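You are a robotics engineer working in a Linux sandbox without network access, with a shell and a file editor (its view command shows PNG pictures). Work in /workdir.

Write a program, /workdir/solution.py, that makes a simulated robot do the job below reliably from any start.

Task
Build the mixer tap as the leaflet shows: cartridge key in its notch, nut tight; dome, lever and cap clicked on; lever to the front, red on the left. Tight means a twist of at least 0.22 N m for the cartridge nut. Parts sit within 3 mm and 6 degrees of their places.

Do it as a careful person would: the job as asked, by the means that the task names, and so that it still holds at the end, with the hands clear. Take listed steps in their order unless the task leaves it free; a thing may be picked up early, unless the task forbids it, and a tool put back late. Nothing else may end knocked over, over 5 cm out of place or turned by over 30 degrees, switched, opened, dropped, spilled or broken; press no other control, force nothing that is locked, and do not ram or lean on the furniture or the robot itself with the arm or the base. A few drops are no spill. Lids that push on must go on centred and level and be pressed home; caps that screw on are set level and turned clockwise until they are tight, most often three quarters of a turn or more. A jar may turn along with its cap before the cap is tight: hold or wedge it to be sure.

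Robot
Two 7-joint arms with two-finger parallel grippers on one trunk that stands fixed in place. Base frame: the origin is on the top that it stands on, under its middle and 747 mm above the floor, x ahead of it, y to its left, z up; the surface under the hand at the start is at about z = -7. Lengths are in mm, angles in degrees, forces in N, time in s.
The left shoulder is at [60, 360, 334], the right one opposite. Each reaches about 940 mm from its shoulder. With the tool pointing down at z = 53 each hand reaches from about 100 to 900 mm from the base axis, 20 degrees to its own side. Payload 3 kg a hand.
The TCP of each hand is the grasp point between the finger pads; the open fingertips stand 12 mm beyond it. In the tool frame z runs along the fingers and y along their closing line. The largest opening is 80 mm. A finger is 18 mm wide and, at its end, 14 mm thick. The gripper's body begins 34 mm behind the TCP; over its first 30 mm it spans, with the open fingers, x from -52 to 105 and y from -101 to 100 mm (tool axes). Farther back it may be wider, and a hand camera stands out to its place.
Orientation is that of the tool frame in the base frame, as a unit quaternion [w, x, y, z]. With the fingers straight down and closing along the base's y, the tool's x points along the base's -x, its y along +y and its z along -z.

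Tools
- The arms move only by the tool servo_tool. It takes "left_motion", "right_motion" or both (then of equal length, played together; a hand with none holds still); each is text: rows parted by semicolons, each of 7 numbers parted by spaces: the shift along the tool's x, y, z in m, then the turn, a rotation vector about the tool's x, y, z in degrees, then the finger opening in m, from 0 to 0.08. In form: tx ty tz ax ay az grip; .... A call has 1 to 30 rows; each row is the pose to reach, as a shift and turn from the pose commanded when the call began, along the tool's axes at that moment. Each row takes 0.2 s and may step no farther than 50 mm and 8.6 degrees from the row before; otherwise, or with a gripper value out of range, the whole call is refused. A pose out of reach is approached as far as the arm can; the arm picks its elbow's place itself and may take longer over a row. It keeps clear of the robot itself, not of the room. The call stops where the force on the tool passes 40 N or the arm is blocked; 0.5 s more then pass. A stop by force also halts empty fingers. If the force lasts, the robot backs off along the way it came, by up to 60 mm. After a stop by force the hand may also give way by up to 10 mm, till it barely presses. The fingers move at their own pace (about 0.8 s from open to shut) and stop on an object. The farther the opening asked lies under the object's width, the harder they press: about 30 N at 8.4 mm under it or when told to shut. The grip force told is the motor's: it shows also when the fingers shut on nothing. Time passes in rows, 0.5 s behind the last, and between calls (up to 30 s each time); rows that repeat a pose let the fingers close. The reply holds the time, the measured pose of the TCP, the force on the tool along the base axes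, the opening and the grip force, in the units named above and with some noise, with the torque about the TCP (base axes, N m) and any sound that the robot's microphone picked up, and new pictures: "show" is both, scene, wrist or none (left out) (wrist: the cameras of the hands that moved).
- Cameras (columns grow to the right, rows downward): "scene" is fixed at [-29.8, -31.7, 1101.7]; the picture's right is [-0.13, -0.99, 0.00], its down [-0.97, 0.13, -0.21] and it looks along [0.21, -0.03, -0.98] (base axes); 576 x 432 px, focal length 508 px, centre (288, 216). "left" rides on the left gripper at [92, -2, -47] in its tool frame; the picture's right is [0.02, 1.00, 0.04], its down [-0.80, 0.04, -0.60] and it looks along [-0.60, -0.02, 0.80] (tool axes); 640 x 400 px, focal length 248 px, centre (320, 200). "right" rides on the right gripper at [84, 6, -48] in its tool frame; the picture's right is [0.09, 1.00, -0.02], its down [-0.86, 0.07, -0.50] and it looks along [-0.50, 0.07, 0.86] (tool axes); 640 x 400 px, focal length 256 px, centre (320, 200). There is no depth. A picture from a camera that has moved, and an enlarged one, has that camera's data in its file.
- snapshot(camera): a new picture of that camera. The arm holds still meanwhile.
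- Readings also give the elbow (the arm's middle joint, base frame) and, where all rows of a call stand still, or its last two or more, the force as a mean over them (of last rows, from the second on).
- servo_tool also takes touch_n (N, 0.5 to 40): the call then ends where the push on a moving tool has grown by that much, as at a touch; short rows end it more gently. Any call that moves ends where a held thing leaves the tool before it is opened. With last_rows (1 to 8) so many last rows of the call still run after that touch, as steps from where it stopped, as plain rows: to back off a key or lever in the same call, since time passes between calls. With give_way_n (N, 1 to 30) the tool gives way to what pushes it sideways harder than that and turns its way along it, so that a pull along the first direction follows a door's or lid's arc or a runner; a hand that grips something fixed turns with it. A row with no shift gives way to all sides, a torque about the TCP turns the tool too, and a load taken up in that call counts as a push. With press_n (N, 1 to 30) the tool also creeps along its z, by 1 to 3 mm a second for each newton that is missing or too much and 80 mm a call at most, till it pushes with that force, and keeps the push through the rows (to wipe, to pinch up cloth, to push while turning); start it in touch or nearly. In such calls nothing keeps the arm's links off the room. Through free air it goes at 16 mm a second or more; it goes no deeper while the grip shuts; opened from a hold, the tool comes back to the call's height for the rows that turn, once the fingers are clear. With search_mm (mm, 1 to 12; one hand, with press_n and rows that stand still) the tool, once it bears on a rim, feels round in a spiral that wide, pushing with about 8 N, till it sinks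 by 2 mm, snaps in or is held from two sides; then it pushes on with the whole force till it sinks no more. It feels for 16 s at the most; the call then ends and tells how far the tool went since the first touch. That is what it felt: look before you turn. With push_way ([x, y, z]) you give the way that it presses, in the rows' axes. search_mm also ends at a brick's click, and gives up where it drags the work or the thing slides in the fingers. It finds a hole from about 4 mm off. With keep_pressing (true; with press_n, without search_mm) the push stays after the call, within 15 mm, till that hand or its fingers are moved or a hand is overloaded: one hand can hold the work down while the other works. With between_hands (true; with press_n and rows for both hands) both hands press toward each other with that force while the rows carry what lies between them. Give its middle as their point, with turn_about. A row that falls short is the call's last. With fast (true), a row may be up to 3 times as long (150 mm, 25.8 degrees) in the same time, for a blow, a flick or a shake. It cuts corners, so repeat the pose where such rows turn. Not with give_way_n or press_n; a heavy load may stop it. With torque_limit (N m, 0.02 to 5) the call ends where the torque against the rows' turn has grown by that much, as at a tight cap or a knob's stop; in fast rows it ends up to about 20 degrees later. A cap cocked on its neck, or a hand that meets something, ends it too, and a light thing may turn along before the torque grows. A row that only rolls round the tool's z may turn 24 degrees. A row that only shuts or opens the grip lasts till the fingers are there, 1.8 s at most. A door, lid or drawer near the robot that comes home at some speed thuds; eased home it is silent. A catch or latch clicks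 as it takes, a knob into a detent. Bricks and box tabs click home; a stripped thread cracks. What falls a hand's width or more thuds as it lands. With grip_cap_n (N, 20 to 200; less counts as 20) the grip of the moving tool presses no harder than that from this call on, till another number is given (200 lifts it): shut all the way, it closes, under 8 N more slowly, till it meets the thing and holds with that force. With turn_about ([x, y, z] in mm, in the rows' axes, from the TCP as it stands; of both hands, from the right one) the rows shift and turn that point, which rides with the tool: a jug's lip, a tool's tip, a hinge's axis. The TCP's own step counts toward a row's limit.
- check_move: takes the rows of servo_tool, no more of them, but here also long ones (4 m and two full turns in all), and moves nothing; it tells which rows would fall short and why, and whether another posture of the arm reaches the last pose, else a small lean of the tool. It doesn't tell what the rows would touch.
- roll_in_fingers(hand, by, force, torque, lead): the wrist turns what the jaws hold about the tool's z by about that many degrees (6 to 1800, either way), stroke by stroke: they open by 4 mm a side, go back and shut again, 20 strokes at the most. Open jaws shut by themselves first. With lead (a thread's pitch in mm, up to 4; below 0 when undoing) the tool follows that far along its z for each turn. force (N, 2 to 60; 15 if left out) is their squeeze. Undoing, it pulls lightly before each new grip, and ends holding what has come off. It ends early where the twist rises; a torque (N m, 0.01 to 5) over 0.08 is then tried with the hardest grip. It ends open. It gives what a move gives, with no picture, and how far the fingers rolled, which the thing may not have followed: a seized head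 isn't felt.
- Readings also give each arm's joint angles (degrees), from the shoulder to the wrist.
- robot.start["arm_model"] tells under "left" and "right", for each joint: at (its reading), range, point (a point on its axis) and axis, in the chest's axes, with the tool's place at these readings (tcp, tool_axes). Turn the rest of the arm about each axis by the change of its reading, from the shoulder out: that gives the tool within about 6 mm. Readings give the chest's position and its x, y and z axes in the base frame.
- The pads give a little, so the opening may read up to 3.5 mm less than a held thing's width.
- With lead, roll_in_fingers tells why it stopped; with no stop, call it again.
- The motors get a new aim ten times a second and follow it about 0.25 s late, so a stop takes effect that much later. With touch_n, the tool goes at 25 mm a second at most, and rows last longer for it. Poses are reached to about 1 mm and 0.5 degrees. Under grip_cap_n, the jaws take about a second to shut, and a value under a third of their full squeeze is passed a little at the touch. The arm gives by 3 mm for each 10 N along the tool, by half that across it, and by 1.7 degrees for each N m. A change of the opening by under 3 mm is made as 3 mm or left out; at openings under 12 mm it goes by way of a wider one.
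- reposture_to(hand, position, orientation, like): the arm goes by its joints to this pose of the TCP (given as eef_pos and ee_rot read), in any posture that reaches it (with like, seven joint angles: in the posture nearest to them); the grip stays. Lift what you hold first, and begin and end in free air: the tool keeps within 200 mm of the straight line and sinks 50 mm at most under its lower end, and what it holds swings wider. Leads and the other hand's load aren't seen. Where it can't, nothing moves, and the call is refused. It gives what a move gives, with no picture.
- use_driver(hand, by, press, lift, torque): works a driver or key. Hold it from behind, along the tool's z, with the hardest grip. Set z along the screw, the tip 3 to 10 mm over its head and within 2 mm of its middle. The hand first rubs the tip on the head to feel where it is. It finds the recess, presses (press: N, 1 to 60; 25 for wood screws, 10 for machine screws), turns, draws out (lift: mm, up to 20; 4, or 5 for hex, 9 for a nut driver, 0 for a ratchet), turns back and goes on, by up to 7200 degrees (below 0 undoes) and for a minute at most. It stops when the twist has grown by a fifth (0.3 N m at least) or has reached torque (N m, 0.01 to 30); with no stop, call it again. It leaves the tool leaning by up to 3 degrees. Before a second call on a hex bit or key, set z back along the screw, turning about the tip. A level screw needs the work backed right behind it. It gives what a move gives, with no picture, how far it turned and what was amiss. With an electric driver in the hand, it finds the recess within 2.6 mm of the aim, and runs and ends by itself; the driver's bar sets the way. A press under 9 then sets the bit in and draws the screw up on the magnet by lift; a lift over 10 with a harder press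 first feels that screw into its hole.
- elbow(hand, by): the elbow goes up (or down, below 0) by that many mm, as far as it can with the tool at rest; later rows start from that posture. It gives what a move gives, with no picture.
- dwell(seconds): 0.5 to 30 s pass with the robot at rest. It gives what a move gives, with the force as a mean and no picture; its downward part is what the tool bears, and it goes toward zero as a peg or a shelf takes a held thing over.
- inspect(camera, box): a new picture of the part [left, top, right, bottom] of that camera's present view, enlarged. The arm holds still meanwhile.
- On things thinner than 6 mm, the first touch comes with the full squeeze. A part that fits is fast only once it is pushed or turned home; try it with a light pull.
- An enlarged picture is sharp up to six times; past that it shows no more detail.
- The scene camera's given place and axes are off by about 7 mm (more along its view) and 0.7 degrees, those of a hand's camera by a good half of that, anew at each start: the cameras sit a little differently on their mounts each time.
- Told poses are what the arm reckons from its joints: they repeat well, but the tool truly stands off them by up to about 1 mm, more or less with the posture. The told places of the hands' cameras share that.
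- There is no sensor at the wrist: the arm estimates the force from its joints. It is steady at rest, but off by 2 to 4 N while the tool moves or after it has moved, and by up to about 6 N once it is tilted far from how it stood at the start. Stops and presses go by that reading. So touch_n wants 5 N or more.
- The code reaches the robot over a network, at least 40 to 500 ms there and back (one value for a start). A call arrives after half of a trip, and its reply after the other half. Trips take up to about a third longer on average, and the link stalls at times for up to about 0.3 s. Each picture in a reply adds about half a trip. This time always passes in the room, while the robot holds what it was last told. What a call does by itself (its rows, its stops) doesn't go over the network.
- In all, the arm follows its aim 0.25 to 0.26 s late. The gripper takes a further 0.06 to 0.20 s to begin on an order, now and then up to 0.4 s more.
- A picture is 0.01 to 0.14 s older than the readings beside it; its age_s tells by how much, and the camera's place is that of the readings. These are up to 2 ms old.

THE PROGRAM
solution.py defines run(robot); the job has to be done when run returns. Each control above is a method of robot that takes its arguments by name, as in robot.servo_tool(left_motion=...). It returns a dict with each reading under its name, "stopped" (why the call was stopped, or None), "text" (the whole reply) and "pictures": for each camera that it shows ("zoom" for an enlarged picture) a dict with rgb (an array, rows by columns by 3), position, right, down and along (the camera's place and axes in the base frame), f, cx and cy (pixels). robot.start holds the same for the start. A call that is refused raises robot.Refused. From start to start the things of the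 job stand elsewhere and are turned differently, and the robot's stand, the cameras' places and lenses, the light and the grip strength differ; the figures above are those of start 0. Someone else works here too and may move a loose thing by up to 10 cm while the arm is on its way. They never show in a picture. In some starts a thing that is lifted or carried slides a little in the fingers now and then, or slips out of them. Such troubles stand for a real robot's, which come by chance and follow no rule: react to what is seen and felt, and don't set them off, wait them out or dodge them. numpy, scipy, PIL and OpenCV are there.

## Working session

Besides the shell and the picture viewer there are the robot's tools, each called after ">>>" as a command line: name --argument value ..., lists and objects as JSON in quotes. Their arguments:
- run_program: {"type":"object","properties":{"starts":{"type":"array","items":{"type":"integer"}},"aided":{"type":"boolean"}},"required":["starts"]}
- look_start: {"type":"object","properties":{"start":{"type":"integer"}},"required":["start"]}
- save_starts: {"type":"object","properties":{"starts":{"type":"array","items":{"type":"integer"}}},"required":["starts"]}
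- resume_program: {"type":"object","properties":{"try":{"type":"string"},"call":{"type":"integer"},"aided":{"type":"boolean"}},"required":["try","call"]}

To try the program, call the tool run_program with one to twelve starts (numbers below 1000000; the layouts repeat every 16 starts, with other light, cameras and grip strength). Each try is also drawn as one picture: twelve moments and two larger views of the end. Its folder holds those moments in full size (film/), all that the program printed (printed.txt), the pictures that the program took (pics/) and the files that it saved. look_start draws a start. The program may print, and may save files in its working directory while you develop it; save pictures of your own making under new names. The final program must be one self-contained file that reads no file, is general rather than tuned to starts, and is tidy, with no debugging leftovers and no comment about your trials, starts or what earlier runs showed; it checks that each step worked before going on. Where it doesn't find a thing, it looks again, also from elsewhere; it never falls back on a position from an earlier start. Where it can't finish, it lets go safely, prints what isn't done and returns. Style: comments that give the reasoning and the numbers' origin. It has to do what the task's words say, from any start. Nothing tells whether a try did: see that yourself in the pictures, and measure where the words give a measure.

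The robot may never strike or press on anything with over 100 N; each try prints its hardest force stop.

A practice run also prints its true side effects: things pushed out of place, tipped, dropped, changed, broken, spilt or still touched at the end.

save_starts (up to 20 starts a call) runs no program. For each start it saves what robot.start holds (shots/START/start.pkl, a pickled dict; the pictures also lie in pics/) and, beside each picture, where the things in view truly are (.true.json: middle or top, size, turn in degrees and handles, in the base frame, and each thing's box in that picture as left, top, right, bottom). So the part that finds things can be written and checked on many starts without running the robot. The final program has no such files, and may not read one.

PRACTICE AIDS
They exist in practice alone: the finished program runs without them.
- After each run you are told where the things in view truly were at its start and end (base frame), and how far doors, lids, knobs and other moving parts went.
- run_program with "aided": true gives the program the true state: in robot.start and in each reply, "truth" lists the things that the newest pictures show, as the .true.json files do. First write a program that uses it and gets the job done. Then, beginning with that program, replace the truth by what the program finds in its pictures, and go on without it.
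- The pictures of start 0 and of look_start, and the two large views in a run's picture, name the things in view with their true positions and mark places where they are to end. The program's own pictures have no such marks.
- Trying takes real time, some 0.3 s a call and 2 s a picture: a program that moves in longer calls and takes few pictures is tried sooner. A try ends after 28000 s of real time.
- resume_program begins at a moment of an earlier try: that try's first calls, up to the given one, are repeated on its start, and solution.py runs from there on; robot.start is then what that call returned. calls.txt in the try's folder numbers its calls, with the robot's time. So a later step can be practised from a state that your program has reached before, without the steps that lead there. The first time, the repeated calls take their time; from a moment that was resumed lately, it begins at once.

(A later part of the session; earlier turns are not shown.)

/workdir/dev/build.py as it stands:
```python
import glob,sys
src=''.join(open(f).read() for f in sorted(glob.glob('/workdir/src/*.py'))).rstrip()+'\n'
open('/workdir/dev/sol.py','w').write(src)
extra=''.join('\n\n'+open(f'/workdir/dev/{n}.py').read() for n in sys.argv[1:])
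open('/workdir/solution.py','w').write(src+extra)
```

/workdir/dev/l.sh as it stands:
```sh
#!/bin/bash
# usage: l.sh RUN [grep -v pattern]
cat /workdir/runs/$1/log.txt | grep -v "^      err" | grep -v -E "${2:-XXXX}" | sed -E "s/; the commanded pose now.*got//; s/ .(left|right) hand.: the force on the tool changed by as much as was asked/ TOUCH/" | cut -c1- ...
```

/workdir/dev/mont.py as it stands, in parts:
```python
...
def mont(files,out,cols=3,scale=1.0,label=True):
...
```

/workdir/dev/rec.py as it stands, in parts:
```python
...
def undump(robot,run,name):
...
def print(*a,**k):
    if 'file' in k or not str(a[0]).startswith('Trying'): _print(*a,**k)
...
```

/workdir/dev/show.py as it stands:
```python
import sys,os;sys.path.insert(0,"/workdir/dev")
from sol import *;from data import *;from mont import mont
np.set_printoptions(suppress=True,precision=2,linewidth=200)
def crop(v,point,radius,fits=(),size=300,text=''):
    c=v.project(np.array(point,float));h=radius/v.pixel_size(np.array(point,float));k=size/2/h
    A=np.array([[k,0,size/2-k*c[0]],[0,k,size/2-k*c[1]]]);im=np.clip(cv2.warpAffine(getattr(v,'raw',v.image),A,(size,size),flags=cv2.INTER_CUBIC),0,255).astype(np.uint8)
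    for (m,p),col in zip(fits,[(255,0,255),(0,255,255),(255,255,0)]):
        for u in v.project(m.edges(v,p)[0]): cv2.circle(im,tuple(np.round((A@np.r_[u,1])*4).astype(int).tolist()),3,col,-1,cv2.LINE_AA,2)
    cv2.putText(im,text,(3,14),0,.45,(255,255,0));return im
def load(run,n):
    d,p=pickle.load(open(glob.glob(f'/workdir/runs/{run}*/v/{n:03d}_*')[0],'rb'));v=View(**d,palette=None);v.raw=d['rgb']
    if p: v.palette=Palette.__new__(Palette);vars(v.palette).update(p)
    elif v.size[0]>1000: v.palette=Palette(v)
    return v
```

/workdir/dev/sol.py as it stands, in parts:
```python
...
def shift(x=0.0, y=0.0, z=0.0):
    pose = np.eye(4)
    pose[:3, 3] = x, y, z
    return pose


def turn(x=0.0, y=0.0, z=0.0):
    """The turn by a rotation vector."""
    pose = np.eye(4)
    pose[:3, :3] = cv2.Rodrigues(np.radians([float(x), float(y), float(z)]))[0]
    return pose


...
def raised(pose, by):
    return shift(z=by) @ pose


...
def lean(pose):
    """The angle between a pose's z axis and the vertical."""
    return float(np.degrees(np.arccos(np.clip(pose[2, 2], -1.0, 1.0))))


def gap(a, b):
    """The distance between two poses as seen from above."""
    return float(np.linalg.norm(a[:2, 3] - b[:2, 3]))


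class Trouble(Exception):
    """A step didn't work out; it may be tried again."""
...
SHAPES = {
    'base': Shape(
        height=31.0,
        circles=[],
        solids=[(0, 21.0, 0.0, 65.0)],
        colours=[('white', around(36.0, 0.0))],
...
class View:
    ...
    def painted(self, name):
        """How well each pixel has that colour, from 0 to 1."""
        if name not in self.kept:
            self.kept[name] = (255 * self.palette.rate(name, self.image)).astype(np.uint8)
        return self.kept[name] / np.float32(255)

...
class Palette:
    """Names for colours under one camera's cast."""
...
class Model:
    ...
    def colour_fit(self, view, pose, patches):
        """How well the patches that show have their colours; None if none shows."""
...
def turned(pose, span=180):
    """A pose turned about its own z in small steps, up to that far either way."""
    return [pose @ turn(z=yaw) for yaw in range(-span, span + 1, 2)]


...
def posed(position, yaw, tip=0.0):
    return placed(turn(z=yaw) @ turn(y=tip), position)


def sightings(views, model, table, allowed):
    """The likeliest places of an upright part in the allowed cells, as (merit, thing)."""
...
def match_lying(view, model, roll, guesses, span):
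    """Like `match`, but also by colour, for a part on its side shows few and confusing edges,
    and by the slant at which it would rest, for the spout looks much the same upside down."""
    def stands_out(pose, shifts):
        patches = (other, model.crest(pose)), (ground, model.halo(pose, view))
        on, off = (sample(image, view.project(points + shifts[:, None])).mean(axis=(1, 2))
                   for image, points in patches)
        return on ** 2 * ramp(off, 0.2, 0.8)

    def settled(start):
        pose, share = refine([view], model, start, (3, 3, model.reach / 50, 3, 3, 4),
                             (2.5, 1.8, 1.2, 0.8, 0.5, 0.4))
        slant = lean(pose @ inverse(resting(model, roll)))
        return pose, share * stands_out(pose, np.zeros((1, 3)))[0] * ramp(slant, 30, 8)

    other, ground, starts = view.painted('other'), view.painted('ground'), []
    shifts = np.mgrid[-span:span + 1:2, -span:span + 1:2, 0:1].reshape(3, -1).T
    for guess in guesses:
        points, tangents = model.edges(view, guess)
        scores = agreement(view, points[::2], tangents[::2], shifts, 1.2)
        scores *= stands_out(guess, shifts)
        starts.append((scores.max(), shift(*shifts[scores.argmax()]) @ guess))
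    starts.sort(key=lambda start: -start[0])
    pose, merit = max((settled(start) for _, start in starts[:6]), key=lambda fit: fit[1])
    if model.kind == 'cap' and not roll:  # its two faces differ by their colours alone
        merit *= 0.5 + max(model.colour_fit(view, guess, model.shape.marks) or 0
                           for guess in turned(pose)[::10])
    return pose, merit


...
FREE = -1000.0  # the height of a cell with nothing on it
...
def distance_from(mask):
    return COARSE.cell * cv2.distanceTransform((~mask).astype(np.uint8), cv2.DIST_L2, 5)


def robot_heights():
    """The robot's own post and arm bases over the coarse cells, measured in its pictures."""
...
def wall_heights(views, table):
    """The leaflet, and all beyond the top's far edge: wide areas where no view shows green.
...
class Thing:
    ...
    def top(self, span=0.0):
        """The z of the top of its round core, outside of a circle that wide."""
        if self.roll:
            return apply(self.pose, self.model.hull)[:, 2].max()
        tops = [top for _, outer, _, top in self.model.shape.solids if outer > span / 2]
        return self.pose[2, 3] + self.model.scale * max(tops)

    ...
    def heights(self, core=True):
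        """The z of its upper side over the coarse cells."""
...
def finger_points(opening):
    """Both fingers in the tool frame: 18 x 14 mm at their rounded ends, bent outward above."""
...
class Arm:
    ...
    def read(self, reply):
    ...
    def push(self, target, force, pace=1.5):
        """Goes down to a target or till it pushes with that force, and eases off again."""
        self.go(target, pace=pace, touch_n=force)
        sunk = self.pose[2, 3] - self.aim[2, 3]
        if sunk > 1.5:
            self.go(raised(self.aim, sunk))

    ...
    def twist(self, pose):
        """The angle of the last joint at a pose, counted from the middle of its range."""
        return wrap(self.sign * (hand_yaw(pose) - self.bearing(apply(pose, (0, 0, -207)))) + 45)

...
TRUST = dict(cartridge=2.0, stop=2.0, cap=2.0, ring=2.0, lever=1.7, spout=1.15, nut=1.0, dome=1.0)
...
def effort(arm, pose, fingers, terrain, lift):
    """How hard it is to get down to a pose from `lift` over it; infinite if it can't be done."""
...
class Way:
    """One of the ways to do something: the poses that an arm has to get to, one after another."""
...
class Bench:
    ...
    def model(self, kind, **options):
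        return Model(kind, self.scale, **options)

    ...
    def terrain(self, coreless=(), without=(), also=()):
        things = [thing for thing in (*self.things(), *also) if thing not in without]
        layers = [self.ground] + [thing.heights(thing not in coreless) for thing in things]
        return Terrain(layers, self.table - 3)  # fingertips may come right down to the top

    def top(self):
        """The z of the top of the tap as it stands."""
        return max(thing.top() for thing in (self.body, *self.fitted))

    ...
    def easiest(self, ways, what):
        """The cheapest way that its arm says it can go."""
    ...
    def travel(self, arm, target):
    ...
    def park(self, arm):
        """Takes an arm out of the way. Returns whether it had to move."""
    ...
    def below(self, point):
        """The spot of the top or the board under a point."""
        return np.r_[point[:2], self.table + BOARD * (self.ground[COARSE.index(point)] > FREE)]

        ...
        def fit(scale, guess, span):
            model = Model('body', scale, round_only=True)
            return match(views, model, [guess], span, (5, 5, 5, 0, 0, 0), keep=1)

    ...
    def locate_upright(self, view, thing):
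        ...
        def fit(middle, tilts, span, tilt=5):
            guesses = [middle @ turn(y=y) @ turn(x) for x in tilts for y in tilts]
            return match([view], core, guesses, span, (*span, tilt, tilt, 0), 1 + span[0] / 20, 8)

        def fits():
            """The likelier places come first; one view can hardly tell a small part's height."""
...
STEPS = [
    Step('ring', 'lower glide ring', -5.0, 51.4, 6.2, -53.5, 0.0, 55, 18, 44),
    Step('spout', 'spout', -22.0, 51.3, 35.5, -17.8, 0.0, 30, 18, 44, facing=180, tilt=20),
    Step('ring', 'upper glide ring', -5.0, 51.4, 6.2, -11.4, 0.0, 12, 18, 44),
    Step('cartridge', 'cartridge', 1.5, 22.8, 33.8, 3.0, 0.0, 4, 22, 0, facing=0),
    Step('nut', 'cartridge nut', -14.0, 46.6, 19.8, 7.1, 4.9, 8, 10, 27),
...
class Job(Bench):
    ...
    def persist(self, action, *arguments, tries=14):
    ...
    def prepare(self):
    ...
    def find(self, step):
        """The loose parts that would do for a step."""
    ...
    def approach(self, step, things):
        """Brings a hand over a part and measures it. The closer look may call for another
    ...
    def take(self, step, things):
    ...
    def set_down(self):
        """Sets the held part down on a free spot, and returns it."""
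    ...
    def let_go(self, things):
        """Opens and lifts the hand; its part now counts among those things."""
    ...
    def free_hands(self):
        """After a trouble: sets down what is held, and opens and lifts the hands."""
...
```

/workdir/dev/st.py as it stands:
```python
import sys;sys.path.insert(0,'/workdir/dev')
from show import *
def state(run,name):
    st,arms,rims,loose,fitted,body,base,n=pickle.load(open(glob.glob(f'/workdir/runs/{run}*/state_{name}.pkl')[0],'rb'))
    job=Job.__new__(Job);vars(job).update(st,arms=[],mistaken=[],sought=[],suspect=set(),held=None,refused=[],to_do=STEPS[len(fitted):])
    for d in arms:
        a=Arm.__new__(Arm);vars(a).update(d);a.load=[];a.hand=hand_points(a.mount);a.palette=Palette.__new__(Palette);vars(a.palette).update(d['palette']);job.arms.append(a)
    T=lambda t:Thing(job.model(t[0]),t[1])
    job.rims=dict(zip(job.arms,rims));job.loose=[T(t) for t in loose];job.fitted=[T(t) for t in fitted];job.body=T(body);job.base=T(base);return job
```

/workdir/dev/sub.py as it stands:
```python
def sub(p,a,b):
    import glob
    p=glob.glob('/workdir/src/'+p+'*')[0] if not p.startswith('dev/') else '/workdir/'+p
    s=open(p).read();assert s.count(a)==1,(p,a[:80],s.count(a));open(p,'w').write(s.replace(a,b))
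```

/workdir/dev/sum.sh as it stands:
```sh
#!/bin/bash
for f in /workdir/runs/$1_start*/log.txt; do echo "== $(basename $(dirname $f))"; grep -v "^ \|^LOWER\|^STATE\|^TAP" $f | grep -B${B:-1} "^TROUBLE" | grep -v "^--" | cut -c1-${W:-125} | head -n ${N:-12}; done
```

View /workdir/dev/m.png

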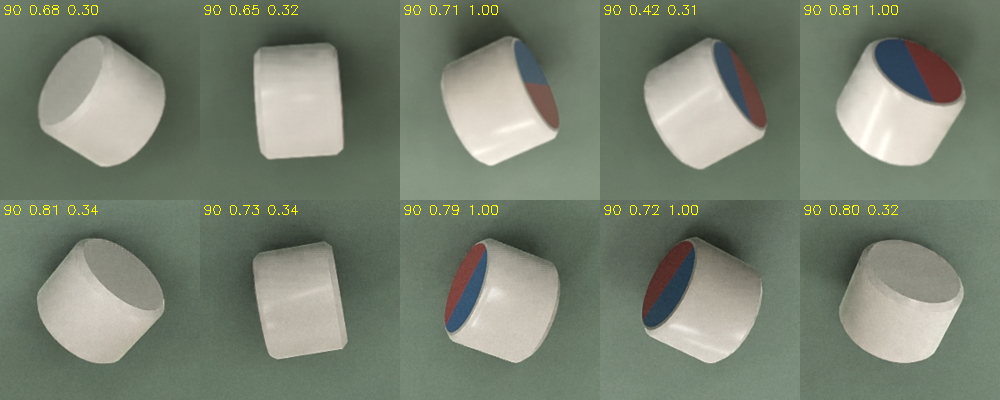

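```bash
cd /workdir && cat > /tmp/e4.py <<'EOF'
from sub import sub
sub('4','''        merit *= 0.5 + max(model.colour_fit(view, guess, model.shape.marks) or 0
                           for guess in turned(pose)[::10])
''','''        merit *= 0.5 + marked(pose)
    if model.kind == 'cap' and roll == 90:
        near, far = sorted((pose, pose @ shift(z=-model.height) @ turn(y=180)),
                           key=lambda end: np.linalg.norm(view.eye - end[:3, 3]))
        pose = near if marked(near) > 0.6 else far
''')
sub('4','''    other, ground, starts = view.painted(''','''    def marked(pose):
        return max(model.colour_fit(view, guess, model.shape.marks) or 0
                   for guess in turned(pose)[::10])

    other, ground, starts = view.painted(''')
EOF
dev/py /tmp/e4.py; python3 dev/build.py rec guard; cp -r src bak/src_065
```

```text
(no output)
```

>>> run_program --starts '[191,192,198,201]'

```text
start 191: the program ran to its end; ended at 1337 s after 1180 calls; force stops 0; side effects: none; picture: runs/065_start191/film.png
truly, at the start (base frame, mm): glide ring middle [226.0, 396.0, 19.0], turned -83.0 degrees; swivel spout middle [12.0, 168.0, 20.0], turned -95.0 degrees; glide ring middle [240.0, 322.0, 19.0], turned 93.0 degrees; mixer cartridge middle [243.0, -86.0, 29.0], turned -166.0 degrees; heat stop ring middle [253.0, 255.0, 20.0], turned -155.0 degrees; cartridge nut middle [49.0, -140.0, 6.0], turned 115.0 degrees; dome cover middle [106.0, 11.0, 11.0], turned 63.0 degrees; mixer lever middle [335.0, 146.0, 13.0], turned 154.0 degrees; red and blue index cap middle [177.0, -198.0, 3.0], turned -65.0 degrees; leaflet middle [536.0, 149.0, 129.0], turned -75.0 degrees; tap parts board middle [283.0, 333.0, 14.0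], turned -79.0 degrees
truly, at the end (base frame, mm): glide ring middle [254.0, 253.0, 8.0], turned -143.0 degrees; swivel spout middle [194.0, 68.0, 68.0], turned -79.0 degrees; mixer cartridge middle [243.0, -86.0, 29.0], turned -166.0 degrees; heat stop ring middle [252.0, 253.0, 20.0], turned -157.0 degrees; cartridge nut middle [49.0, -140.0, 6.0], turned 115.0 degrees; dome cover middle [370.0, -201.0, 11.0], turned 76.0 degrees; mixer lever middle [335.0, 146.0, 13.0], turned 154.0 degrees; red and blue index cap middle [177.0, -198.0, 3.0], turned -65.0 degrees
Giving up: the upper glide ring is not in sight
Not done: upper glide ring, cartridge, cartridge nut, heat stop ring, dome, lever, red and blue cap

start 192: the program ran to its end; ended at 1295 s after 858 calls; force stops 0; side effects: none; picture: runs/065_start192/film.png
truly, at the start (base frame, mm): glide ring middle [143.0, 162.0, 14.0], turned 75.0 degrees; swivel spout middle [254.0, -89.0, 15.0], turned 94.0 degrees; glide ring middle [133.0, 87.0, 14.0], turned 57.0 degrees; mixer cartridge middle [397.0, -410.0, 23.0], turned 81.0 degrees; heat stop ring middle [122.0, 15.0, 15.0], turned 27.0 degrees; cartridge nut middle [88.0, -243.0, 1.0], turned 18.0 degrees; dome cover middle [400.0, -118.0, 6.0], turned -6.0 degrees; red and blue index cap middle [223.0, -201.0, -1.0], turned 89.0 degrees; leaflet middle [543.0, -262.0, 125.0], turned -90.0 degrees; tap grease carton middle [610.0, 271.0, 12.0], turned -104.0 degrees
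truly, at the end (base frame, mm): glide ring middle [283.0, -182.0, 70.0], turned 60.0 degrees; swivel spout middle [233.0, -183.0, 62.0], turned -90.0 degrees; glide ring middle [283.0, -182.0, 31.0], turned 17.0 degrees; mixer cartridge middle [285.0, -182.0, 84.0], turned -86.0 degrees; heat stop ring middle [283.0, -182.0, 94.0], turned 29.0 degrees; cartridge nut middle [283.0, -182.0, 82.0], turned -135.0 degrees; dome cover middle [283.0, -182.0, 87.0], turned -27.0 degrees; mixer lever middle [253.0, -183.0, 117.0], turned -89.0 degrees; red and blue index cap middle [284.0, -182.0, 128.0], turned -90.0 degrees
The tap is built.

start 198: the program ran to its end; ended at 962 s after 619 calls; force stops 0; side effects: none; picture: runs/065_start198/film.png
truly, at the start (base frame, mm): glide ring middle [348.0, 361.0, 20.0], turned 101.0 degrees; swivel spout middle [239.0, 124.0, 20.0], turned 86.0 degrees; glide ring middle [351.0, 294.0, 20.0], turned 92.0 degrees; mixer cartridge middle [197.0, 40.0, 28.0], turned -177.0 degrees; heat stop ring middle [352.0, 228.0, 21.0], turned 40.0 degrees; cartridge nut middle [236.0, 4.0, 6.0], turned -56.0 degrees; dome cover middle [146.0, -37.0, 11.0], turned 85.0 degrees; mixer lever middle [285.0, -236.0, 14.0], turned 18.0 degrees; red and blue index cap middle [268.0, -334.0, 4.0], turned -133.0 degrees; leaflet middle [549.0, -107.0, 130.0], turned -101.0 degrees; tap parts board middle [393.0, 295.0, 15.0], turned -89.0 degrees; tap grease carton middle [735.0, 533.0, 19.0], turned -158.0 degrees
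truly, at the end (base frame, mm): glide ring middle [336.0, 16.0, 76.0], turned 83.0 degrees; swivel spout middle [286.0, 21.0, 67.0], turned -95.0 degrees; glide ring middle [337.0, 16.0, 36.0], turned 88.0 degrees; mixer cartridge middle [338.0, 16.0, 91.0], turned -96.0 degrees; heat stop ring middle [337.0, 16.0, 100.0], turned 34.0 degrees; cartridge nut middle [336.0, 16.0, 88.0], turned 127.0 degrees; dome cover middle [336.0, 16.0, 93.0], turned 62.0 degrees; mixer lever middle [305.0, 19.0, 124.0], turned -96.0 degrees; red and blue index cap middle [337.0, 16.0, 135.0], turned -96.0 degrees
The tap is built.

start 201: the program ran to its end; ended at 1272 s after 645 calls; force stops 0; side effects: none; picture: runs/065_start201/film.png
truly, at the start (base frame, mm): glide ring middle [311.0, 337.0, 17.0], turned -74.0 degrees; swivel spout middle [405.0, 185.0, 24.0], turned -34.0 degrees; glide ring middle [311.0, 271.0, 17.0], turned -110.0 degrees; mixer cartridge middle [235.0, 119.0, 28.0], turned 119.0 degrees; heat stop ring middle [311.0, 208.0, 18.0], turned -77.0 degrees; cartridge nut middle [339.0, -212.0, 5.0], turned 29.0 degrees; dome cover middle [150.0, 51.0, 10.0], turned 44.0 degrees; mixer lever middle [255.0, -197.0, 13.0], turned -167.0 degrees; red and blue index cap middle [157.0, -239.0, 3.0], turned 32.0 degrees; leaflet middle [602.0, -3.0, 129.0], turned -97.0 degrees; tap parts board middle [355.0, 271.0, 12.0], turned -90.0 degrees
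truly, at the end (base frame, mm): glide ring middle [323.0, 22.0, 77.0], turned -95.0 degrees; swivel spout middle [271.0, 28.0, 68.0], turned -97.0 degrees; glide ring middle [323.0, 21.0, 36.0], turned -117.0 degrees; mixer cartridge middle [324.0, 22.0, 92.0], turned -97.0 degrees; heat stop ring middle [323.0, 22.0, 102.0], turned -85.0 degrees; cartridge nut middle [323.0, 22.0, 89.0], turned -130.0 degrees; dome cover middle [323.0, 22.0, 94.0], turned 28.0 degrees; mixer lever middle [291.0, 26.0, 125.0], turned -96.0 degrees; red and blue index cap middle [323.0, 22.0, 137.0], turned -97.0 degrees
The tap is built.
```

```bash
cd /workdir && N=20 dev/sum.sh 065
```

```text
== 065_start191
PLAN right 59 [230.5 390.3 30.8|y131.2 l30.1] rel [5.2 -6.0 9.0|y131.2 l30.0] 
TROUBLE the right hand was held up (stopped in row 10 (right hand): the held thing left the tool)
TROUBLE the upper glide ring is not in sight
TROUBLE the upper glide ring is not in sight
TROUBLE the upper glide ring is not in sight
TROUBLE the upper glide ring is not in sight
TROUBLE the upper glide ring is not in sight
TROUBLE the upper glide ring is not in sight
TROUBLE the upper glide ring is not in sight
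TROUBLE the upper glide ring is not in sight
TROUBLE the upper glide ring is not in sight
TROUBLE the upper glide ring is not in sight
TROUBLE the upper glide ring is not in sight
TROUBLE the upper glide ring is not in sight
TROUBLE the upper glide ring is not in sight
== 065_start192
PLAN left 0 [406.0 85.6 9.5|y-164.4 l0.1] rel [0.0 0.0 -1.1|y150.8 l0.0] 
TROUBLE the left hand was held up (stopped in row 4 (left hand): the held thing left the tool)
GAUGE cap v55 [ 0.5 -0.1  1. ] l0.5 y-7.5 0.78
TROUBLE the red and blue cap does not sit on the tap as it should
== 065_start198
== 065_start201
```

```bash
cd /workdir; W=150 dev/l.sh 065_start191 "^ #|err |LYING|TAP|STATE" | grep -m1 -B6 -A14 "TROUBLE"; grep -B3 -m1 TROUBLE runs/065_start191/log.txt | cut -c1-250; sed -n '/^def likely_spots/,/^LYING/p' src/4_survey.py | head -52
```

```text
   view 23 gauge
GAUGE spout v23 [-0.3  0.   0.6] l1.4 y-0.0 0.88
REFUSED upper glide ring 55
   view 24 approach
LOCATE ring v24 [225.7 397.0 20.9|y0.0 l0.0] -> [225.3 396.3 21.9|y0.0 l0.1] 0.88 True
PLAN right 59 [230.5 390.3 30.8|y131.2 l30.1] rel [5.2 -6.0 9.0|y131.2 l30.0] 
TROUBLE the right hand was held up (stopped in row 10 (right hand): the held thing left the tool)
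   view 25 overviews
   view 26 overviews
  FIND stop [253.7 255.6 33.2|y0.0 l0.0] 
  FIND cartridge [243.7 -84.4 31.2|y-76.7 l0.0] 
  FIND cap [177.1 -198.0 10.7|y114.4 l0.0] 
  FIND nut [49.9 -139.7 15.3|y-0.0 l0.0] 
  FIND lever [321.4 117.8 24.6|y63.2 l0.0] 
  FIND dome [371.0 -200.7 24.8|y0.7 l0.0] 
   view 27 overviews
   view 28 overviews
  FIND stop [252.2 254.8 22.4|y-0.0 l0.0] 
  FIND cap [177.5 -198.1 10.7|y112.4 l0.0] 
  FIND cartridge [243.6 -84.6 31.2|y-76.8 l0.0] 
  FIND nut [49.9 -139.6 15.3|y0.0 l0.0] 
 #482 check_move r 16   every row is in reach
 #483 s r 10  [252.6,252.0,112.9] w21.8 F[1,-1,2] T[0.02,-0.28,0.15] q[13,54,57,115,-31,26,-52] stopped in row 10 (right hand): the held thing left the tool; the commanded pose is now the measured one
      err [0. 0. 0.] [ 0. -0.  0.]
TROUBLE the right hand was held up (stopped in row 10 (right hand): the held thing left the tool)
def likely_spots(view, model, z, allowed, count):
    """Where the view shows the circles and colours of a part's top face, if that lay at z."""
    directions = grain(*slopes_of(FINE.plan(view, view.image, z)),
                       1.4 if model.kind == 'spout' else 0.8)
    radii = [radius for radius, height in model.shape.circles[:2] if abs(height) < 2]
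    rim = np.vstack([around(model.scale * radius, 0, 240) for radius in radii])
    wanted = doubled(unit(rim[:, 1::-1]))  # the plan's columns run along y
    edges = sum(cv2.filter2D(directions[..., k], -1, FINE.stamp(rim, wanted[:, k])) for k in (0, 1))
    score = edges * FINE.plan(view, view.clear, z) * np.kron(allowed, np.ones((2, 2), bool))
    for name, patch in model.shape.colours:
        patch = model.scale * patch
        plan = FINE.plan(view, view.painted(name), z + patch[0, 2])
        score *= 0.2 + 0.8 * cv2.filter2D(plan, -1, FINE.stamp(patch))
    spots = []
    for _ in range(count):
        row, column = np.unravel_index(score.argmax(), score.shape)
        if score[row, column] > 0.03:
            spots.append(np.r_[FINE.xy[row, column], z])
        cv2.circle(score, (int(column), int(row)), int(model.radius / FINE.cell), 0, -1)
    return spots


def merit_of(views, model, pose):
    """How surely the views show that part there, from 0 to 1."""
    merits = []
    for view in views:
        points, tangents = model.edges(view, pose)
        colour = model.colour_fit(view, pose, model.shape.colours + model.shape.marks)
        if len(points) > 60 and colour is not None:
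            merits.append(agreement(view, points, tangents, np.zeros((1, 3)), 0.3)[0] * colour)
    # Glare or a neighbour may spoil one view, so the best one counts for half.
    return float(max(merits) + np.mean(merits)) / 2 if merits else 0.0


# How high over the top a part's foot usually lies, and at most: the rings wait on stands.
PERCHES = {'body': (0, 0), 'ring': (17, 20), 'stop': (17, 20), 'spout': (10, 35)}


def posed(position, yaw, tip=0.0):
    return placed(turn(z=yaw) @ turn(y=tip), position)


def sightings(views, model, table, allowed):
    """The likeliest places of an upright part in the allowed cells, as (merit, thing)."""
    usual, highest = PERCHES.get(model.kind, (0, 15))
    levels = table + model.height + np.arange(-8, highest + 9, 2.0)
    tips = (13, 0, 7, 18) if model.kind == 'spout' else (0,)  # it rests on its hub and its nose
    slack = (5, 5, 5, 3, 3, 8) if model.kind == 'spout' else (5, 5, 5, 0, 0, 8)
    yaws = range(0, 360, 5 if model.shape.limb else 15) if model.shape.marks else [0]
    for view in views:
        spots = likely_spots(view, model, table + usual + model.height, allowed, 8)
        roughs = [best_turn([view], model, [posed(spot, yaw, tips[0]) for yaw in yaws])[0]
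```

```bash
cd /workdir && python3 dev/build.py && cat > /tmp/t5.py <<'EOF'
from st import *
run='065_start191';job=state(run,2);ims=[]
for a in (25,27,29):
    vs=[load(run,a),load(run,a+1)]
    for v in vs: v.palette=Palette(v)
    allowed=(wall_heights(vs,job.table)==0)&(robot_heights()<20)&(distance_from(job.body.heights()>FREE)>12)
    print([(round(m,2),t.pose[:3,3].round().tolist()) for m,t in sightings(vs,job.model('ring'),job.table,allowed) if m>.08])
    ims+=[crop(v,(254,253,10),70,[],220) for v in vs]
mont(ims,'/workdir/dev/m.png',6,1)
EOF
dev/py /tmp/t5.py; sed -n "/'ring': Shape/,/'spout'/p" src/2_shapes.py
```

```text
[(0.08, [245.0, 322.0, 31.0]), (0.09, [228.0, 398.0, 15.0]), (0.44, [254.0, 254.0, 14.0]), (0.39, [254.0, 253.0, 11.0])]
[(0.08, [227.0, 399.0, 18.0]), (0.35, [254.0, 254.0, 10.0]), (0.35, [254.0, 254.0, 10.0])]
[(0.35, [254.0, 254.0, 10.0]), (0.35, [254.0, 254.0, 10.0])]
    'ring': Shape(
        height=6.2,
        circles=[(25.7, 0.0), (21.15, -1.1), (25.7, -6.2), (21.15, -5.1)],
        solids=[(21.15, 25.7, -6.2, 0.0)],
        colours=[('white', around(23.7, 0.0)), ('lit', around(8.0, 0.0)),
                 ('ground', around(32.0, -6.0))]),
    'spout': Shape(
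```

View /workdir/dev/m.png

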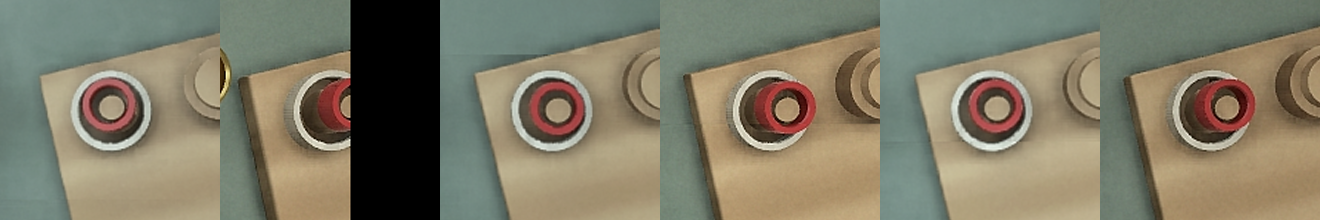

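```bash
cd /workdir && cat > /tmp/t6.py <<'EOF'
from st import *
import re,collections
from multiprocessing import Pool
def one(d):
    run=d.split('/')[-1];job=state(run,0);ns=[int(n) for n in re.findall(r'view (\d+) overviews',open(d+'/log.txt').read())][:2]
    vs=[load(run,n) for n in ns];out=[]
    for v in vs: v.palette=Palette(v)
    allowed=(wall_heights(vs,job.table)==0)&(robot_heights()<20)&(distance_from(job.body.heights()>FREE)>12)
    for k in TRUST:
        for m,t in sightings(vs,job.model(k),job.table,allowed):
            o=min(job.loose,key=lambda o:gap(o.pose,t.pose)/(o.model.radius+t.model.radius))
            out.append((k,o.kind if gap(o.pose,t.pose)<.8*(o.model.radius+t.model.radius) else '-',TRUST[k]*m))
    return out
R=collections.defaultdict(dict)
for out in Pool(2).map(one,sorted(glob.glob('/workdir/runs/059*')+glob.glob('/workdir/runs/061*')+glob.glob('/workdir/runs/043*'))):
    for k,o,m in out: R[k][o]=max(R[k].get(o,0),round(m,2))
for k in R: print(k,{o:m for o,m in R[k].items() if m>.15})
EOF
OMP_NUM_THREADS=1 dev/py /tmp/t6.py
```

```text
cartridge {'-': 0.25, 'cartridge': 1.18}
stop {'nut': 0.2, 'stop': 1.57, '-': 0.22, 'cartridge': 0.22, 'cap': 0.2}
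cap {'-': 0.25, 'stop': 0.19, 'cap': 1.24, 'nut': 0.22}
ring {'-': 0.16, 'ring': 1.63, 'spout': 0.83}
lever {'-': 0.34, 'ring': 0.29, 'dome': 0.28, 'lever': 0.91, 'spout': 0.31, 'cartridge': 0.22}
spout {'-': 0.28, 'ring': 0.58, 'spout': 0.71, 'nut': 0.21}
nut {'-': 0.29, 'stop': 0.64, 'nut': 0.83, 'ring': 0.34, 'spout': 0.25}
dome {'ring': 0.54, 'dome': 0.65, 'stop': 0.47, 'lever': 0.24, 'cartridge': 0.23}
```

```bash
cd /workdir && cat > /tmp/e5.py <<'EOF'
from sub import sub
sub('6','''LOOKOUTS = [''','''# What the plastic parts can be confused with. On or round any other part they may truly lie.
LOOKALIKES = dict(cartridge=['cartridge'], stop=['stop'], cap=['cap'], ring=['ring', 'spout'])
LOOKOUTS = [''')
sub('6','''                for other in self.loose)
            if merit > 0.25''','''                for other in self.loose
                if merit < 0.35 or other.kind in LOOKALIKES.get(thing.kind, SHAPES))
            if merit > 0.25''')
EOF
dev/py /tmp/e5.py; cat > dev/x11.py <<'EOF'
def run(robot):
    job=undump(robot,'065_start191','2');job.stale=True;job.suspect.add('ring')
    job.free_hands();job.persist(job.fit,STEPS[2],tries=3);print('fitted')
    for a in job.arms: job.park(a)
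EOF
python3 dev/build.py rec x11 guard; grep -B22 -A8 "GAUGE cap v55" runs/065_start192/log.txt | grep -v "err \|check_move" | cut -c1-170; grep -h "GAUGE cap" runs/059*/log.txt runs/061*/log.txt runs/065*/log.txt | awk '{for(i=1;i<=NF;i++) if($i~/^y/) printf "%s ", substr($i,2)}'
```

```text
 #797 s l 1  [282.2,-182.2,162.4] w14.8 F[-1,-1,1] T[0.01,-0.13,0.18] q[43,22,25,119,-13,42,-102] 
   view 54 check_hold
HOLD cap v54 [0.5 0.  0. ] [-0.3 -0.5  0. ] 0.77 w 14.8
 #799 s l 3 {'touch_n': 8} [282.1,-182.3,153.4] w14.8 F[-1,1,-1] T[-0.15,-0.09,0.21] q[44,22,24,119,-14,41,-101] 
 #800 s l 12 {'touch_n': 10} [283.2,-182.3,141.7] w14.8 F[-2,-1,2] T[0.03,-0.33,0.12] q[44,24,24,119,-15,40,-100] stopped in row 12 (left hand): the force on the tool cha
LOWER cap True [ 1.  -0.2  0.6] H 55.9 
 #801 s l 4 {'touch_n': 10} [283.2,-182.4,141.7] w14.8 F[-3,-1,1] T[-0.04,-0.43,0.04] q[44,24,24,119,-15,40,-100] stopped in row 4 (left hand): the force on the tool chan
LOWER cap True [ 1.  -0.3  0.3] H 55.9 
 #802 s l 3  [282.1,-181.6,141.7] w25.8 F[-2,-1,0] T[0.08,-0.32,0.08] q[44,24,24,119,-15,40,-100] 
 #803 s l 4  [281.6,-181.5,165.6] w25.8 F[-2,0,-1] T[-0.01,-0.28,0.13] q[43,21,25,119,-13,42,-102] 
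 #806 s l 3  [282.4,-181.3,166.3] w80.0 F[-2,0,1] T[-0.01,-0.28,0.23] q[43,21,25,119,-13,42,-102] 
   view 55 gauge
GAUGE cap v55 [ 0.5 -0.1  1. ] l0.5 y-7.5 0.78
TROUBLE the red and blue cap does not sit on the tap as it should
 #810 s l 6  [282.9,-181.7,165.3] w80.0 F[-1,0,-1] T[-0.15,0.1,0.12] q[47,21,21,119,-11,42,-73] 
 #811 s l 1  [281.8,-182.2,165.3] w80.0 F[-1,0,0] T[-0.1,0.08,0.11] q[47,20,21,119,-11,42,-73] 
   view 56 gauge
0.2 0.1 -0.5 -0.5 1.2 1.2 0.9 0.9 -0.1 -0.3 -0.3 -0.2 0.5 0.3 1.0 1.2 0.3 0.4 0.2 0.4 -0.3 -0.4 1.2 1.3 0.1 0.0 0.1 0.2 0.2 0.5 0.6 -7.5 -7.5 -0.1 -0.4 -0.5 -0.5 -0.1 0.0 
```

>>> resume_program --try "065_start191" --call 484

```text
start 191: the program ran to its end; ended at 671 s after 87 calls; force stops 0; side effects: none; picture: runs/066_start191/film.png
truly, at the start (base frame, mm): glide ring middle [226.0, 396.0, 19.0], turned -83.0 degrees; swivel spout middle [12.0, 168.0, 20.0], turned -95.0 degrees; glide ring middle [240.0, 322.0, 19.0], turned 93.0 degrees; mixer cartridge middle [243.0, -86.0, 29.0], turned -166.0 degrees; heat stop ring middle [253.0, 255.0, 20.0], turned -155.0 degrees; cartridge nut middle [49.0, -140.0, 6.0], turned 115.0 degrees; dome cover middle [106.0, 11.0, 11.0], turned 63.0 degrees; mixer lever middle [335.0, 146.0, 13.0], turned 154.0 degrees; red and blue index cap middle [177.0, -198.0, 3.0], turned -65.0 degrees; leaflet middle [536.0, 149.0, 129.0], turned -75.0 degrees; tap parts board middle [283.0, 333.0, 14.0], turned -79.0 degrees
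truly, at the end (base frame, mm): glide ring middle [245.0, 78.0, 79.0], turned -120.0 degrees; swivel spout middle [194.0, 68.0, 68.0], turned -79.0 degrees; glide ring middle [246.0, 78.0, 37.0], turned 87.0 degrees; mixer cartridge middle [243.0, -86.0, 29.0], turned -166.0 degrees; heat stop ring middle [253.0, 254.0, 20.0], turned -156.0 degrees; cartridge nut middle [49.0, -140.0, 6.0], turned 115.0 degrees; dome cover middle [368.0, -204.0, 11.0], turned 76.0 degrees; mixer lever middle [335.0, 146.0, 13.0], turned 154.0 degrees; red and blue index cap middle [177.0, -198.0, 3.0], turned -65.0 degrees
fitted
```

```bash
cd /workdir; W=130 dev/l.sh 066_start191 "^ #|   view|FIND|err |LYING|TAP|STATE"; echo; W=130 dev/l.sh 065_start192 "^ #|   view|FIND|err |LYING|STATE" | grep -E "TAP|cartridge|cap|SCREW|nut"
```

```text
TROUBLE None
LOCATE ring v3 [236.5 270.1 12.0|y0.0 l0.0] -> [237.7 273.4 21.4|y1.2 l26.1] 0.87 True
PLAN right 25 [235.3 276.4 29.2|y133.2 l6.4] rel [0.0 0.0 8.7|y135.5 l20.0] 
HOLD ring v4 [ 0.3 -0.2 -0.1] [-0.   0.   0.1] 0.79 w 49.2
LOWER ring True [-0.3 -0.1 -4.3] H -2.2 
LOWER ring True [-0.3  0.  -0.8] H -12.2 
GAUGE ring v5 [-0.7 -0.1 -0. ] l1.6 y-0.0 0.85

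TAP 0.937 [ 283.16 -182.19   84.41  282.6  -182.37   84.41  283.01 -182.47   84.41] [282.9 -182.3 84.5|y0.6 l0.0] back 3.4 0.73
TAP 0.937 [ 283.01 -182.48   83.72  283.19 -182.43   83.72  283.03 -182.1    83.72] [283.1 -182.4 83.7|y0.6 l0.0] back 3.4 0.81
REFUSED cartridge nut 23
LOCATE nut v18 [87.7 -242.4 10.5|y-0.0 l0.0] -> [87.9 -243.5 10.6|y0.0 l0.2] 1.0 True
HOLD nut v19 [ 1.8 -0.4  4.7] [  0.1 -37.8   0.2] 0.76 w 42.4
SETDOWN nut [409.7 80.2 26.8|y44.8 l0.2]
REFUSED red and blue cap 1
LOCATE cap v20 [222.2 -200.5 6.6|y-89.5 l0.0] -> [222.4 -201.1 5.8|y-91.2 l0.1] 0.89 True
REFUSED red and blue cap 2
LOCATE cap v21 [222.4 -201.1 5.8|y-91.2 l0.1] -> [222.3 -201.4 6.0|y-91.3 l0.1] 0.91 True
HOLD cap v22 [0.2 0.2 0.7] [ 0.2 -0.6 -0.1] 0.79 w 15.2
SETDOWN cap [490.0 199.8 5.1|y-44.9 l0.1]
LOCATE cartridge v29 [396.4 -410.2 25.7|y170.3 l0.0] -> [397.4 -411.0 26.1|y171.0 l0.1] 0.81 True
HOLD cartridge v30 [0.7 0.2 0.2] [ 0.2  0.3 -0.1] 0.75 w 20.0
LOWER cartridge True [-0.2 -0.1 -4.3] H 25.7 
JIGGLE cartridge 0.8 H 16.2 [ 1.18 -0.6 ]
JIGGLE cartridge 0.8 H 9.0 [ 1.18 -0.8 ]
JIGGLE cartridge 1.4 H 8.1 [ 0.88 -1.  ]
LOWER cartridge True [ 0.8 -1.   0.3] H 4.0 
GAUGE cartridge v31 [ 0.2 -0.4  1. ] l0.1 y-0.0 0.81
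LOCATE nut v32 [409.7 80.2 26.8|y44.8 l0.2] -> [406.1 85.7 10.5|y44.8 l0.1] 0.9 True
LOCATE nut v33 [406.1 85.7 10.5|y44.8 l0.1] -> [406.0 85.6 10.6|y44.8 l0.1] 0.87 True
LOCATE nut v36 [391.9 116.8 10.4|y-0.0 l0.0] -> [391.2 117.0 10.6|y0.0 l0.0] 0.85 True
HOLD nut v37 [ 0.4 -0.   0.6] [ 0.1  0.2 -0. ] 0.81 w 43.2
LOWER nut True [ 0.1  0.5 -4.5] H 11.4 
LOWER nut True [ 0.1  0.5 -1.5] H 11.4 
GAUGE nut v38 [-0.3  0.2  3.8] l0.4 y0.0 0.85
SCREW True
GAUGE nut v39 [ 0.3 -0.1  0.3] l0.1 y0.0 0.85
LOCATE cap v53 [490.2 199.6 6.0|y-48.8 l0.0] -> [490.2 199.3 5.7|y-45.3 l0.3] 0.91 True
HOLD cap v54 [0.5 0.  0. ] [-0.3 -0.5  0. ] 0.77 w 14.8
LOWER cap True [ 1.  -0.2  0.6] H 55.9 
LOWER cap True [ 1.  -0.3  0.3] H 55.9 
GAUGE cap v55 [ 0.5 -0.1  1. ] l0.5 y-7.5 0.78
TROUBLE the red and blue cap does not sit on the tap as it should
GAUGE cap v56 [ 0.6 -0.1  1.1] l0.6 y-7.5 0.74
LOCATE cap v57 [283.7 -182.5 134.6|y83.1 l0.6] -> [287.4 -182.4 139.7|y83.4 l0.6] 0.76 True
HOLD cap v58 [-2.7  0.1  3.6] [ 0.5 -0.3 -0. ] 0.76 w 15.2
HOLD cap v59 [-0.2  0.   0.1] [ 0.2 -0.   0. ] 0.78 w 15.2
LOWER cap True [ 1.1 -0.4  0.5] H 55.8 
LOWER cap True [ 1.1 -0.2  0.1] H 55.7 
GAUGE cap v60 [0.5 0.1 1.4] l0.6 y-0.1 0.81
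GAUGE cap v61 [ 0.6 -0.   0.2] l0.4 y-0.4 0.82
```

```bash
cd /workdir && python3 dev/build.py && cat > /tmp/t7.py <<'EOF'
from st import *
import sol
run='065_start192';job=state(run,8);v=load(run,57);job.loose=[]
th=Thing(job.model('cap'),posed((283.7,-182.5,134.6),83));job.fitted.append(th)
old=sol.match;fits=[]
def m(*a,**k):
    r=old(*a,**k);print('  ',r[0][:3,3],round(lean(r[0]),1),round(r[1],2));fits.append((a[1],r[0]));return r
sol.match=m;job.locate_upright(v,th);sol.match=old
print(v.eye)
mont([crop(v,th.pose[:3,3],15,[f],300) for f in fits[:2]]+[crop(load(run,54),(283,-182,155),15,[],300),crop(load(run,55),(283,-182,134),15,[],300)],'/workdir/dev/m.png',4,1)
EOF
dev/py /tmp/t7.py
```

```text
   [ 287.36 -182.36  139.68] 0.6 0.77
[ 372.75 -182.09  242.56]
```

View /workdir/dev/m.png

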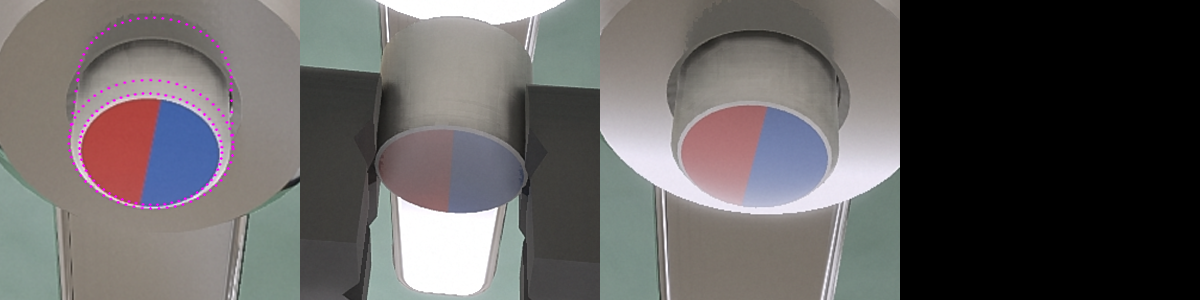

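```bash
cd /workdir && cat > /tmp/e6.py <<'EOF'
from sub import sub
sub('6','''            yield fit(thing.pose, (-4, 0, 4), (5, 5, 7))
''','''            if thing in self.fitted:  # its height on the tap has just been gauged
                yield fit(thing.pose, (-4, 0, 4), (2, 2, 0.5))
            yield fit(thing.pose, (-4, 0, 4), (5, 5, 7))
''')
EOF
dev/py /tmp/e6.py; python3 dev/build.py; dev/py /tmp/t7.py; cat > dev/x12.py <<'EOF'
def run(robot):
    job=Job(robot);job.prepare();st=STEPS[0]
    for kind in ('stop','cartridge','dome','nut'):
        try:
            job.stale=True;rings=job.find(st);host=[t for t in job.loose if t.kind==kind][0]
            job.approach([s for s in STEPS if s.kind==kind][0],[host])
            job.take(st,rings);p=job.held;arm=p.arm;ter=job.terrain(without=[host]);f=finger_points(60);ways=[]
            z=host.top()+6 if kind in('dome','nut') else job.below(host.pose[:3,3])[2]+7+8*(kind=='stop')
            for yaw in range(0,360,15):
                end=posed((*host.pose[:2,3],z),yaw)@p.grip
                ways.append(Way(effort(arm,end,f,ter,80)+.03*abs(arm.twist(end)-arm.twist(arm.pose)),arm,[raised(end,80),end]))
            over,end=job.easiest(ways,'host').poses
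            job.travel(arm,over);arm.push(raised(end,-4),6,pace=3);job.let_go(job.loose);job.stale=True
            def one():
                near=[t for t in job.find(st) if gap(t.pose,host.pose)<25]
                if not near: raise Trouble('unseen')
                job.take(st,near);job.set_down()
            job.persist(one,tries=3);print('done',kind,end='; ')
        except job.troubles as t: print('TROUBLE',kind,t);job.free_hands()
    for a in job.arms: job.park(a)
EOF
python3 dev/build.py rec x12 guard
```

```text
   [ 282.99 -182.35  134.9 ] 0.7 0.79
[ 372.75 -182.09  242.56]
```

>>> run_program --starts '[21]' --aided true

```text
start 21: the program ran to its end; ended at 954 s after 666 calls; force stops 0; side effects: none; picture: runs/067_start21/film.png
truly, at the start (base frame, mm): glide ring middle [249.0, 262.0, 13.0], turned 73.0 degrees; swivel spout middle [369.0, 203.0, 21.0], turned 127.0 degrees; glide ring middle [242.0, 192.0, 13.0], turned 82.0 degrees; mixer cartridge middle [524.0, -239.0, 25.0], turned 79.0 degrees; heat stop ring middle [237.0, 117.0, 14.0], turned 86.0 degrees; cartridge nut middle [216.0, -193.0, 2.0], turned 78.0 degrees; dome cover middle [257.0, -375.0, 7.0], turned 96.0 degrees; mixer lever middle [441.0, -6.0, 10.0], turned -81.0 degrees; red and blue index cap middle [482.0, -129.0, -1.0], turned 64.0 degrees; leaflet middle [617.0, 25.0, 126.0], turned -83.0 degrees; pipe clips carton middle [731.0, -581.0, 28.0], turned -38.0 degrees; tap grease carton middle [595.0, 450.0, 13.0], turned -90.0 degrees
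truly, at the end (base frame, mm): glide ring middle [411.0, -440.0, -4.0], turned -17.0 degrees; swivel spout middle [369.0, 203.0, 21.0], turned 127.0 degrees; glide ring middle [526.0, -239.0, -4.0], turned 7.0 degrees; mixer cartridge middle [525.0, -239.0, 25.0], turned 79.0 degrees; heat stop ring middle [237.0, 117.0, 14.0], turned 86.0 degrees; cartridge nut middle [216.0, -193.0, 2.0], turned 78.0 degrees; dome cover middle [257.0, -375.0, 7.0], turned 96.0 degrees; mixer lever middle [441.0, -6.0, 10.0], turned -81.0 degrees; red and blue index cap middle [482.0, -129.0, -1.0], turned 64.0 degrees
done stop; TROUBLE cartridge unseen
TROUBLE dome no hand gets at the host
TROUBLE nut no hand gets at the host
```

```bash
cd /workdir && W=130 dev/l.sh 067_start21 "^ #|   view|FIND|err |LYING|TAP|STATE|PLAN"
```

```text
LOCATE stop v17 [239.1 120.3 14.0|y0.0 l0.0] -> [237.2 116.8 19.1|y-0.0 l0.2] 0.91 True
LOCATE ring v18 [242.4 193.2 18.3|y0.0 l0.0] -> [242.5 191.7 16.9|y-0.0 l0.2] 0.98 True
LOCATE ring v21 [235.9 117.4 14.0|y-0.0 l0.0] -> [236.7 116.1 7.2|y0.0 l0.3] 0.78 True
LOCATE ring v22 [236.7 116.1 7.2|y0.0 l0.3] -> [236.8 116.3 7.0|y0.0 l0.5] 0.84 True
HOLD ring v23 [0.5 0.  0.1] [ 0.1  0.2 -0. ] 0.62 w 49.0
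SETDOWN ring [450.8 -399.7 -1.0|y-90.0 l0.2]
LOCATE cartridge v26 [522.4 -231.9 34.6|y166.9 l0.0] -> [526.0 -239.7 27.6|y168.6 l0.3] 0.93 True
LOCATE cartridge v27 [526.0 -239.7 27.6|y168.6 l0.3] -> [526.0 -239.8 28.1|y168.7 l0.2] 0.94 True
LOCATE ring v28 [452.4 -400.7 0.4|y-0.0 l0.0] -> [450.5 -399.5 -0.3|y0.0 l0.1] 0.92 True
TROUBLE unseen
TROUBLE unseen
TROUBLE unseen
TROUBLE unseen
REFUSED dome 40
LOCATE dome v37 [262.8 -373.2 42.4|y-0.0 l0.0] -> [257.1 -375.1 20.8|y-0.0 l0.2] 0.81 True
REFUSED dome 34
LOCATE dome v38 [257.1 -375.1 20.8|y-0.0 l0.2] -> [257.2 -375.3 20.9|y-0.0 l0.2] 0.77 True
LOCATE ring v39 [249.9 263.3 19.8|y-0.0 l0.0] -> [250.0 261.9 16.7|y0.0 l0.3] 0.91 True
TROUBLE no hand gets at the host
HOLD ring v40 [-0.1  0.   0.4] [0.1 0.  0. ] 0.73 w 49.3
SETDOWN ring [410.2 -439.5 -1.2|y-90.1 l0.3]
LOCATE nut v43 [217.4 -192.9 11.8|y0.0 l0.0] -> [215.6 -192.3 11.6|y0.0 l0.1] 0.87 True
LOCATE ring v44 [409.6 -437.4 3.2|y-0.0 l0.0] -> [409.5 -439.3 -0.3|y0.0 l0.1] 0.95 True
TROUBLE no hand gets at the host
HOLD ring v45 [-0.7  0.4  0.5] [-0.  -0.4 -0. ] 0.75 w 49.0
SETDOWN ring [410.8 -440.1 -1.0|y0.1 l0.1]
```

```bash
cd /workdir; python3 dev/build.py; sed -i "s/065_start191/067_start21/;s/state(run,2)/state(run,'p')/;s/(25,27,29)/(29,31,33)/;s/(254,253,10)/(526,-239,0)/;s/m>.08/m>.03/" /tmp/t5.py; dev/py /tmp/t5.py; grep -h "FIND ring\|LOCATE ring" runs/061_start187/log.txt | tail -6
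```

```text
LOCATE ring v15 [273.8 351.0 19.1|y-0.0 l0.0] -> [273.8 351.4 18.0|y-0.0 l0.2] 0.98 True
LOCATE ring v23 [283.0 421.8 19.0|y0.0 l0.0] -> [283.4 422.2 18.4|y0.0 l0.4] 0.95 True
  FIND ring [343.0 317.0 10.9|y0.0 l0.0] 
LOCATE ring v26 [343.0 317.0 10.9|y0.0 l0.0] -> [343.0 317.0 10.9|y0.0 l0.0] 0.5 LOST
  FIND ring [354.9 352.6 10.1|y0.0 l0.0] 
LOCATE ring v29 [354.9 352.6 10.1|y0.0 l0.0] -> [355.9 353.9 7.3|y-0.0 l0.0] 0.97 TrueTraceback (most recent call last):
  File "/tmp/t5.py", line 2, in <module>
    run='067_start21';job=state(run,'p');ims=[]
                          ~~~~~^^^^^^^^^
  File "/workdir/dev/st.py", line 4, in state
    st,arms,rims,loose,fitted,body,base,n=pickle.load(open(glob.glob(f'/workdir/runs/{run}*/state_{name}.pkl')[0],'rb'))
                                                           ~~~~~~~~~~~~~~~~~~~~~~~~~~~~~~~~~~~~~~~~~~~~~~~~~~~^^^
IndexError: list index out of range
```

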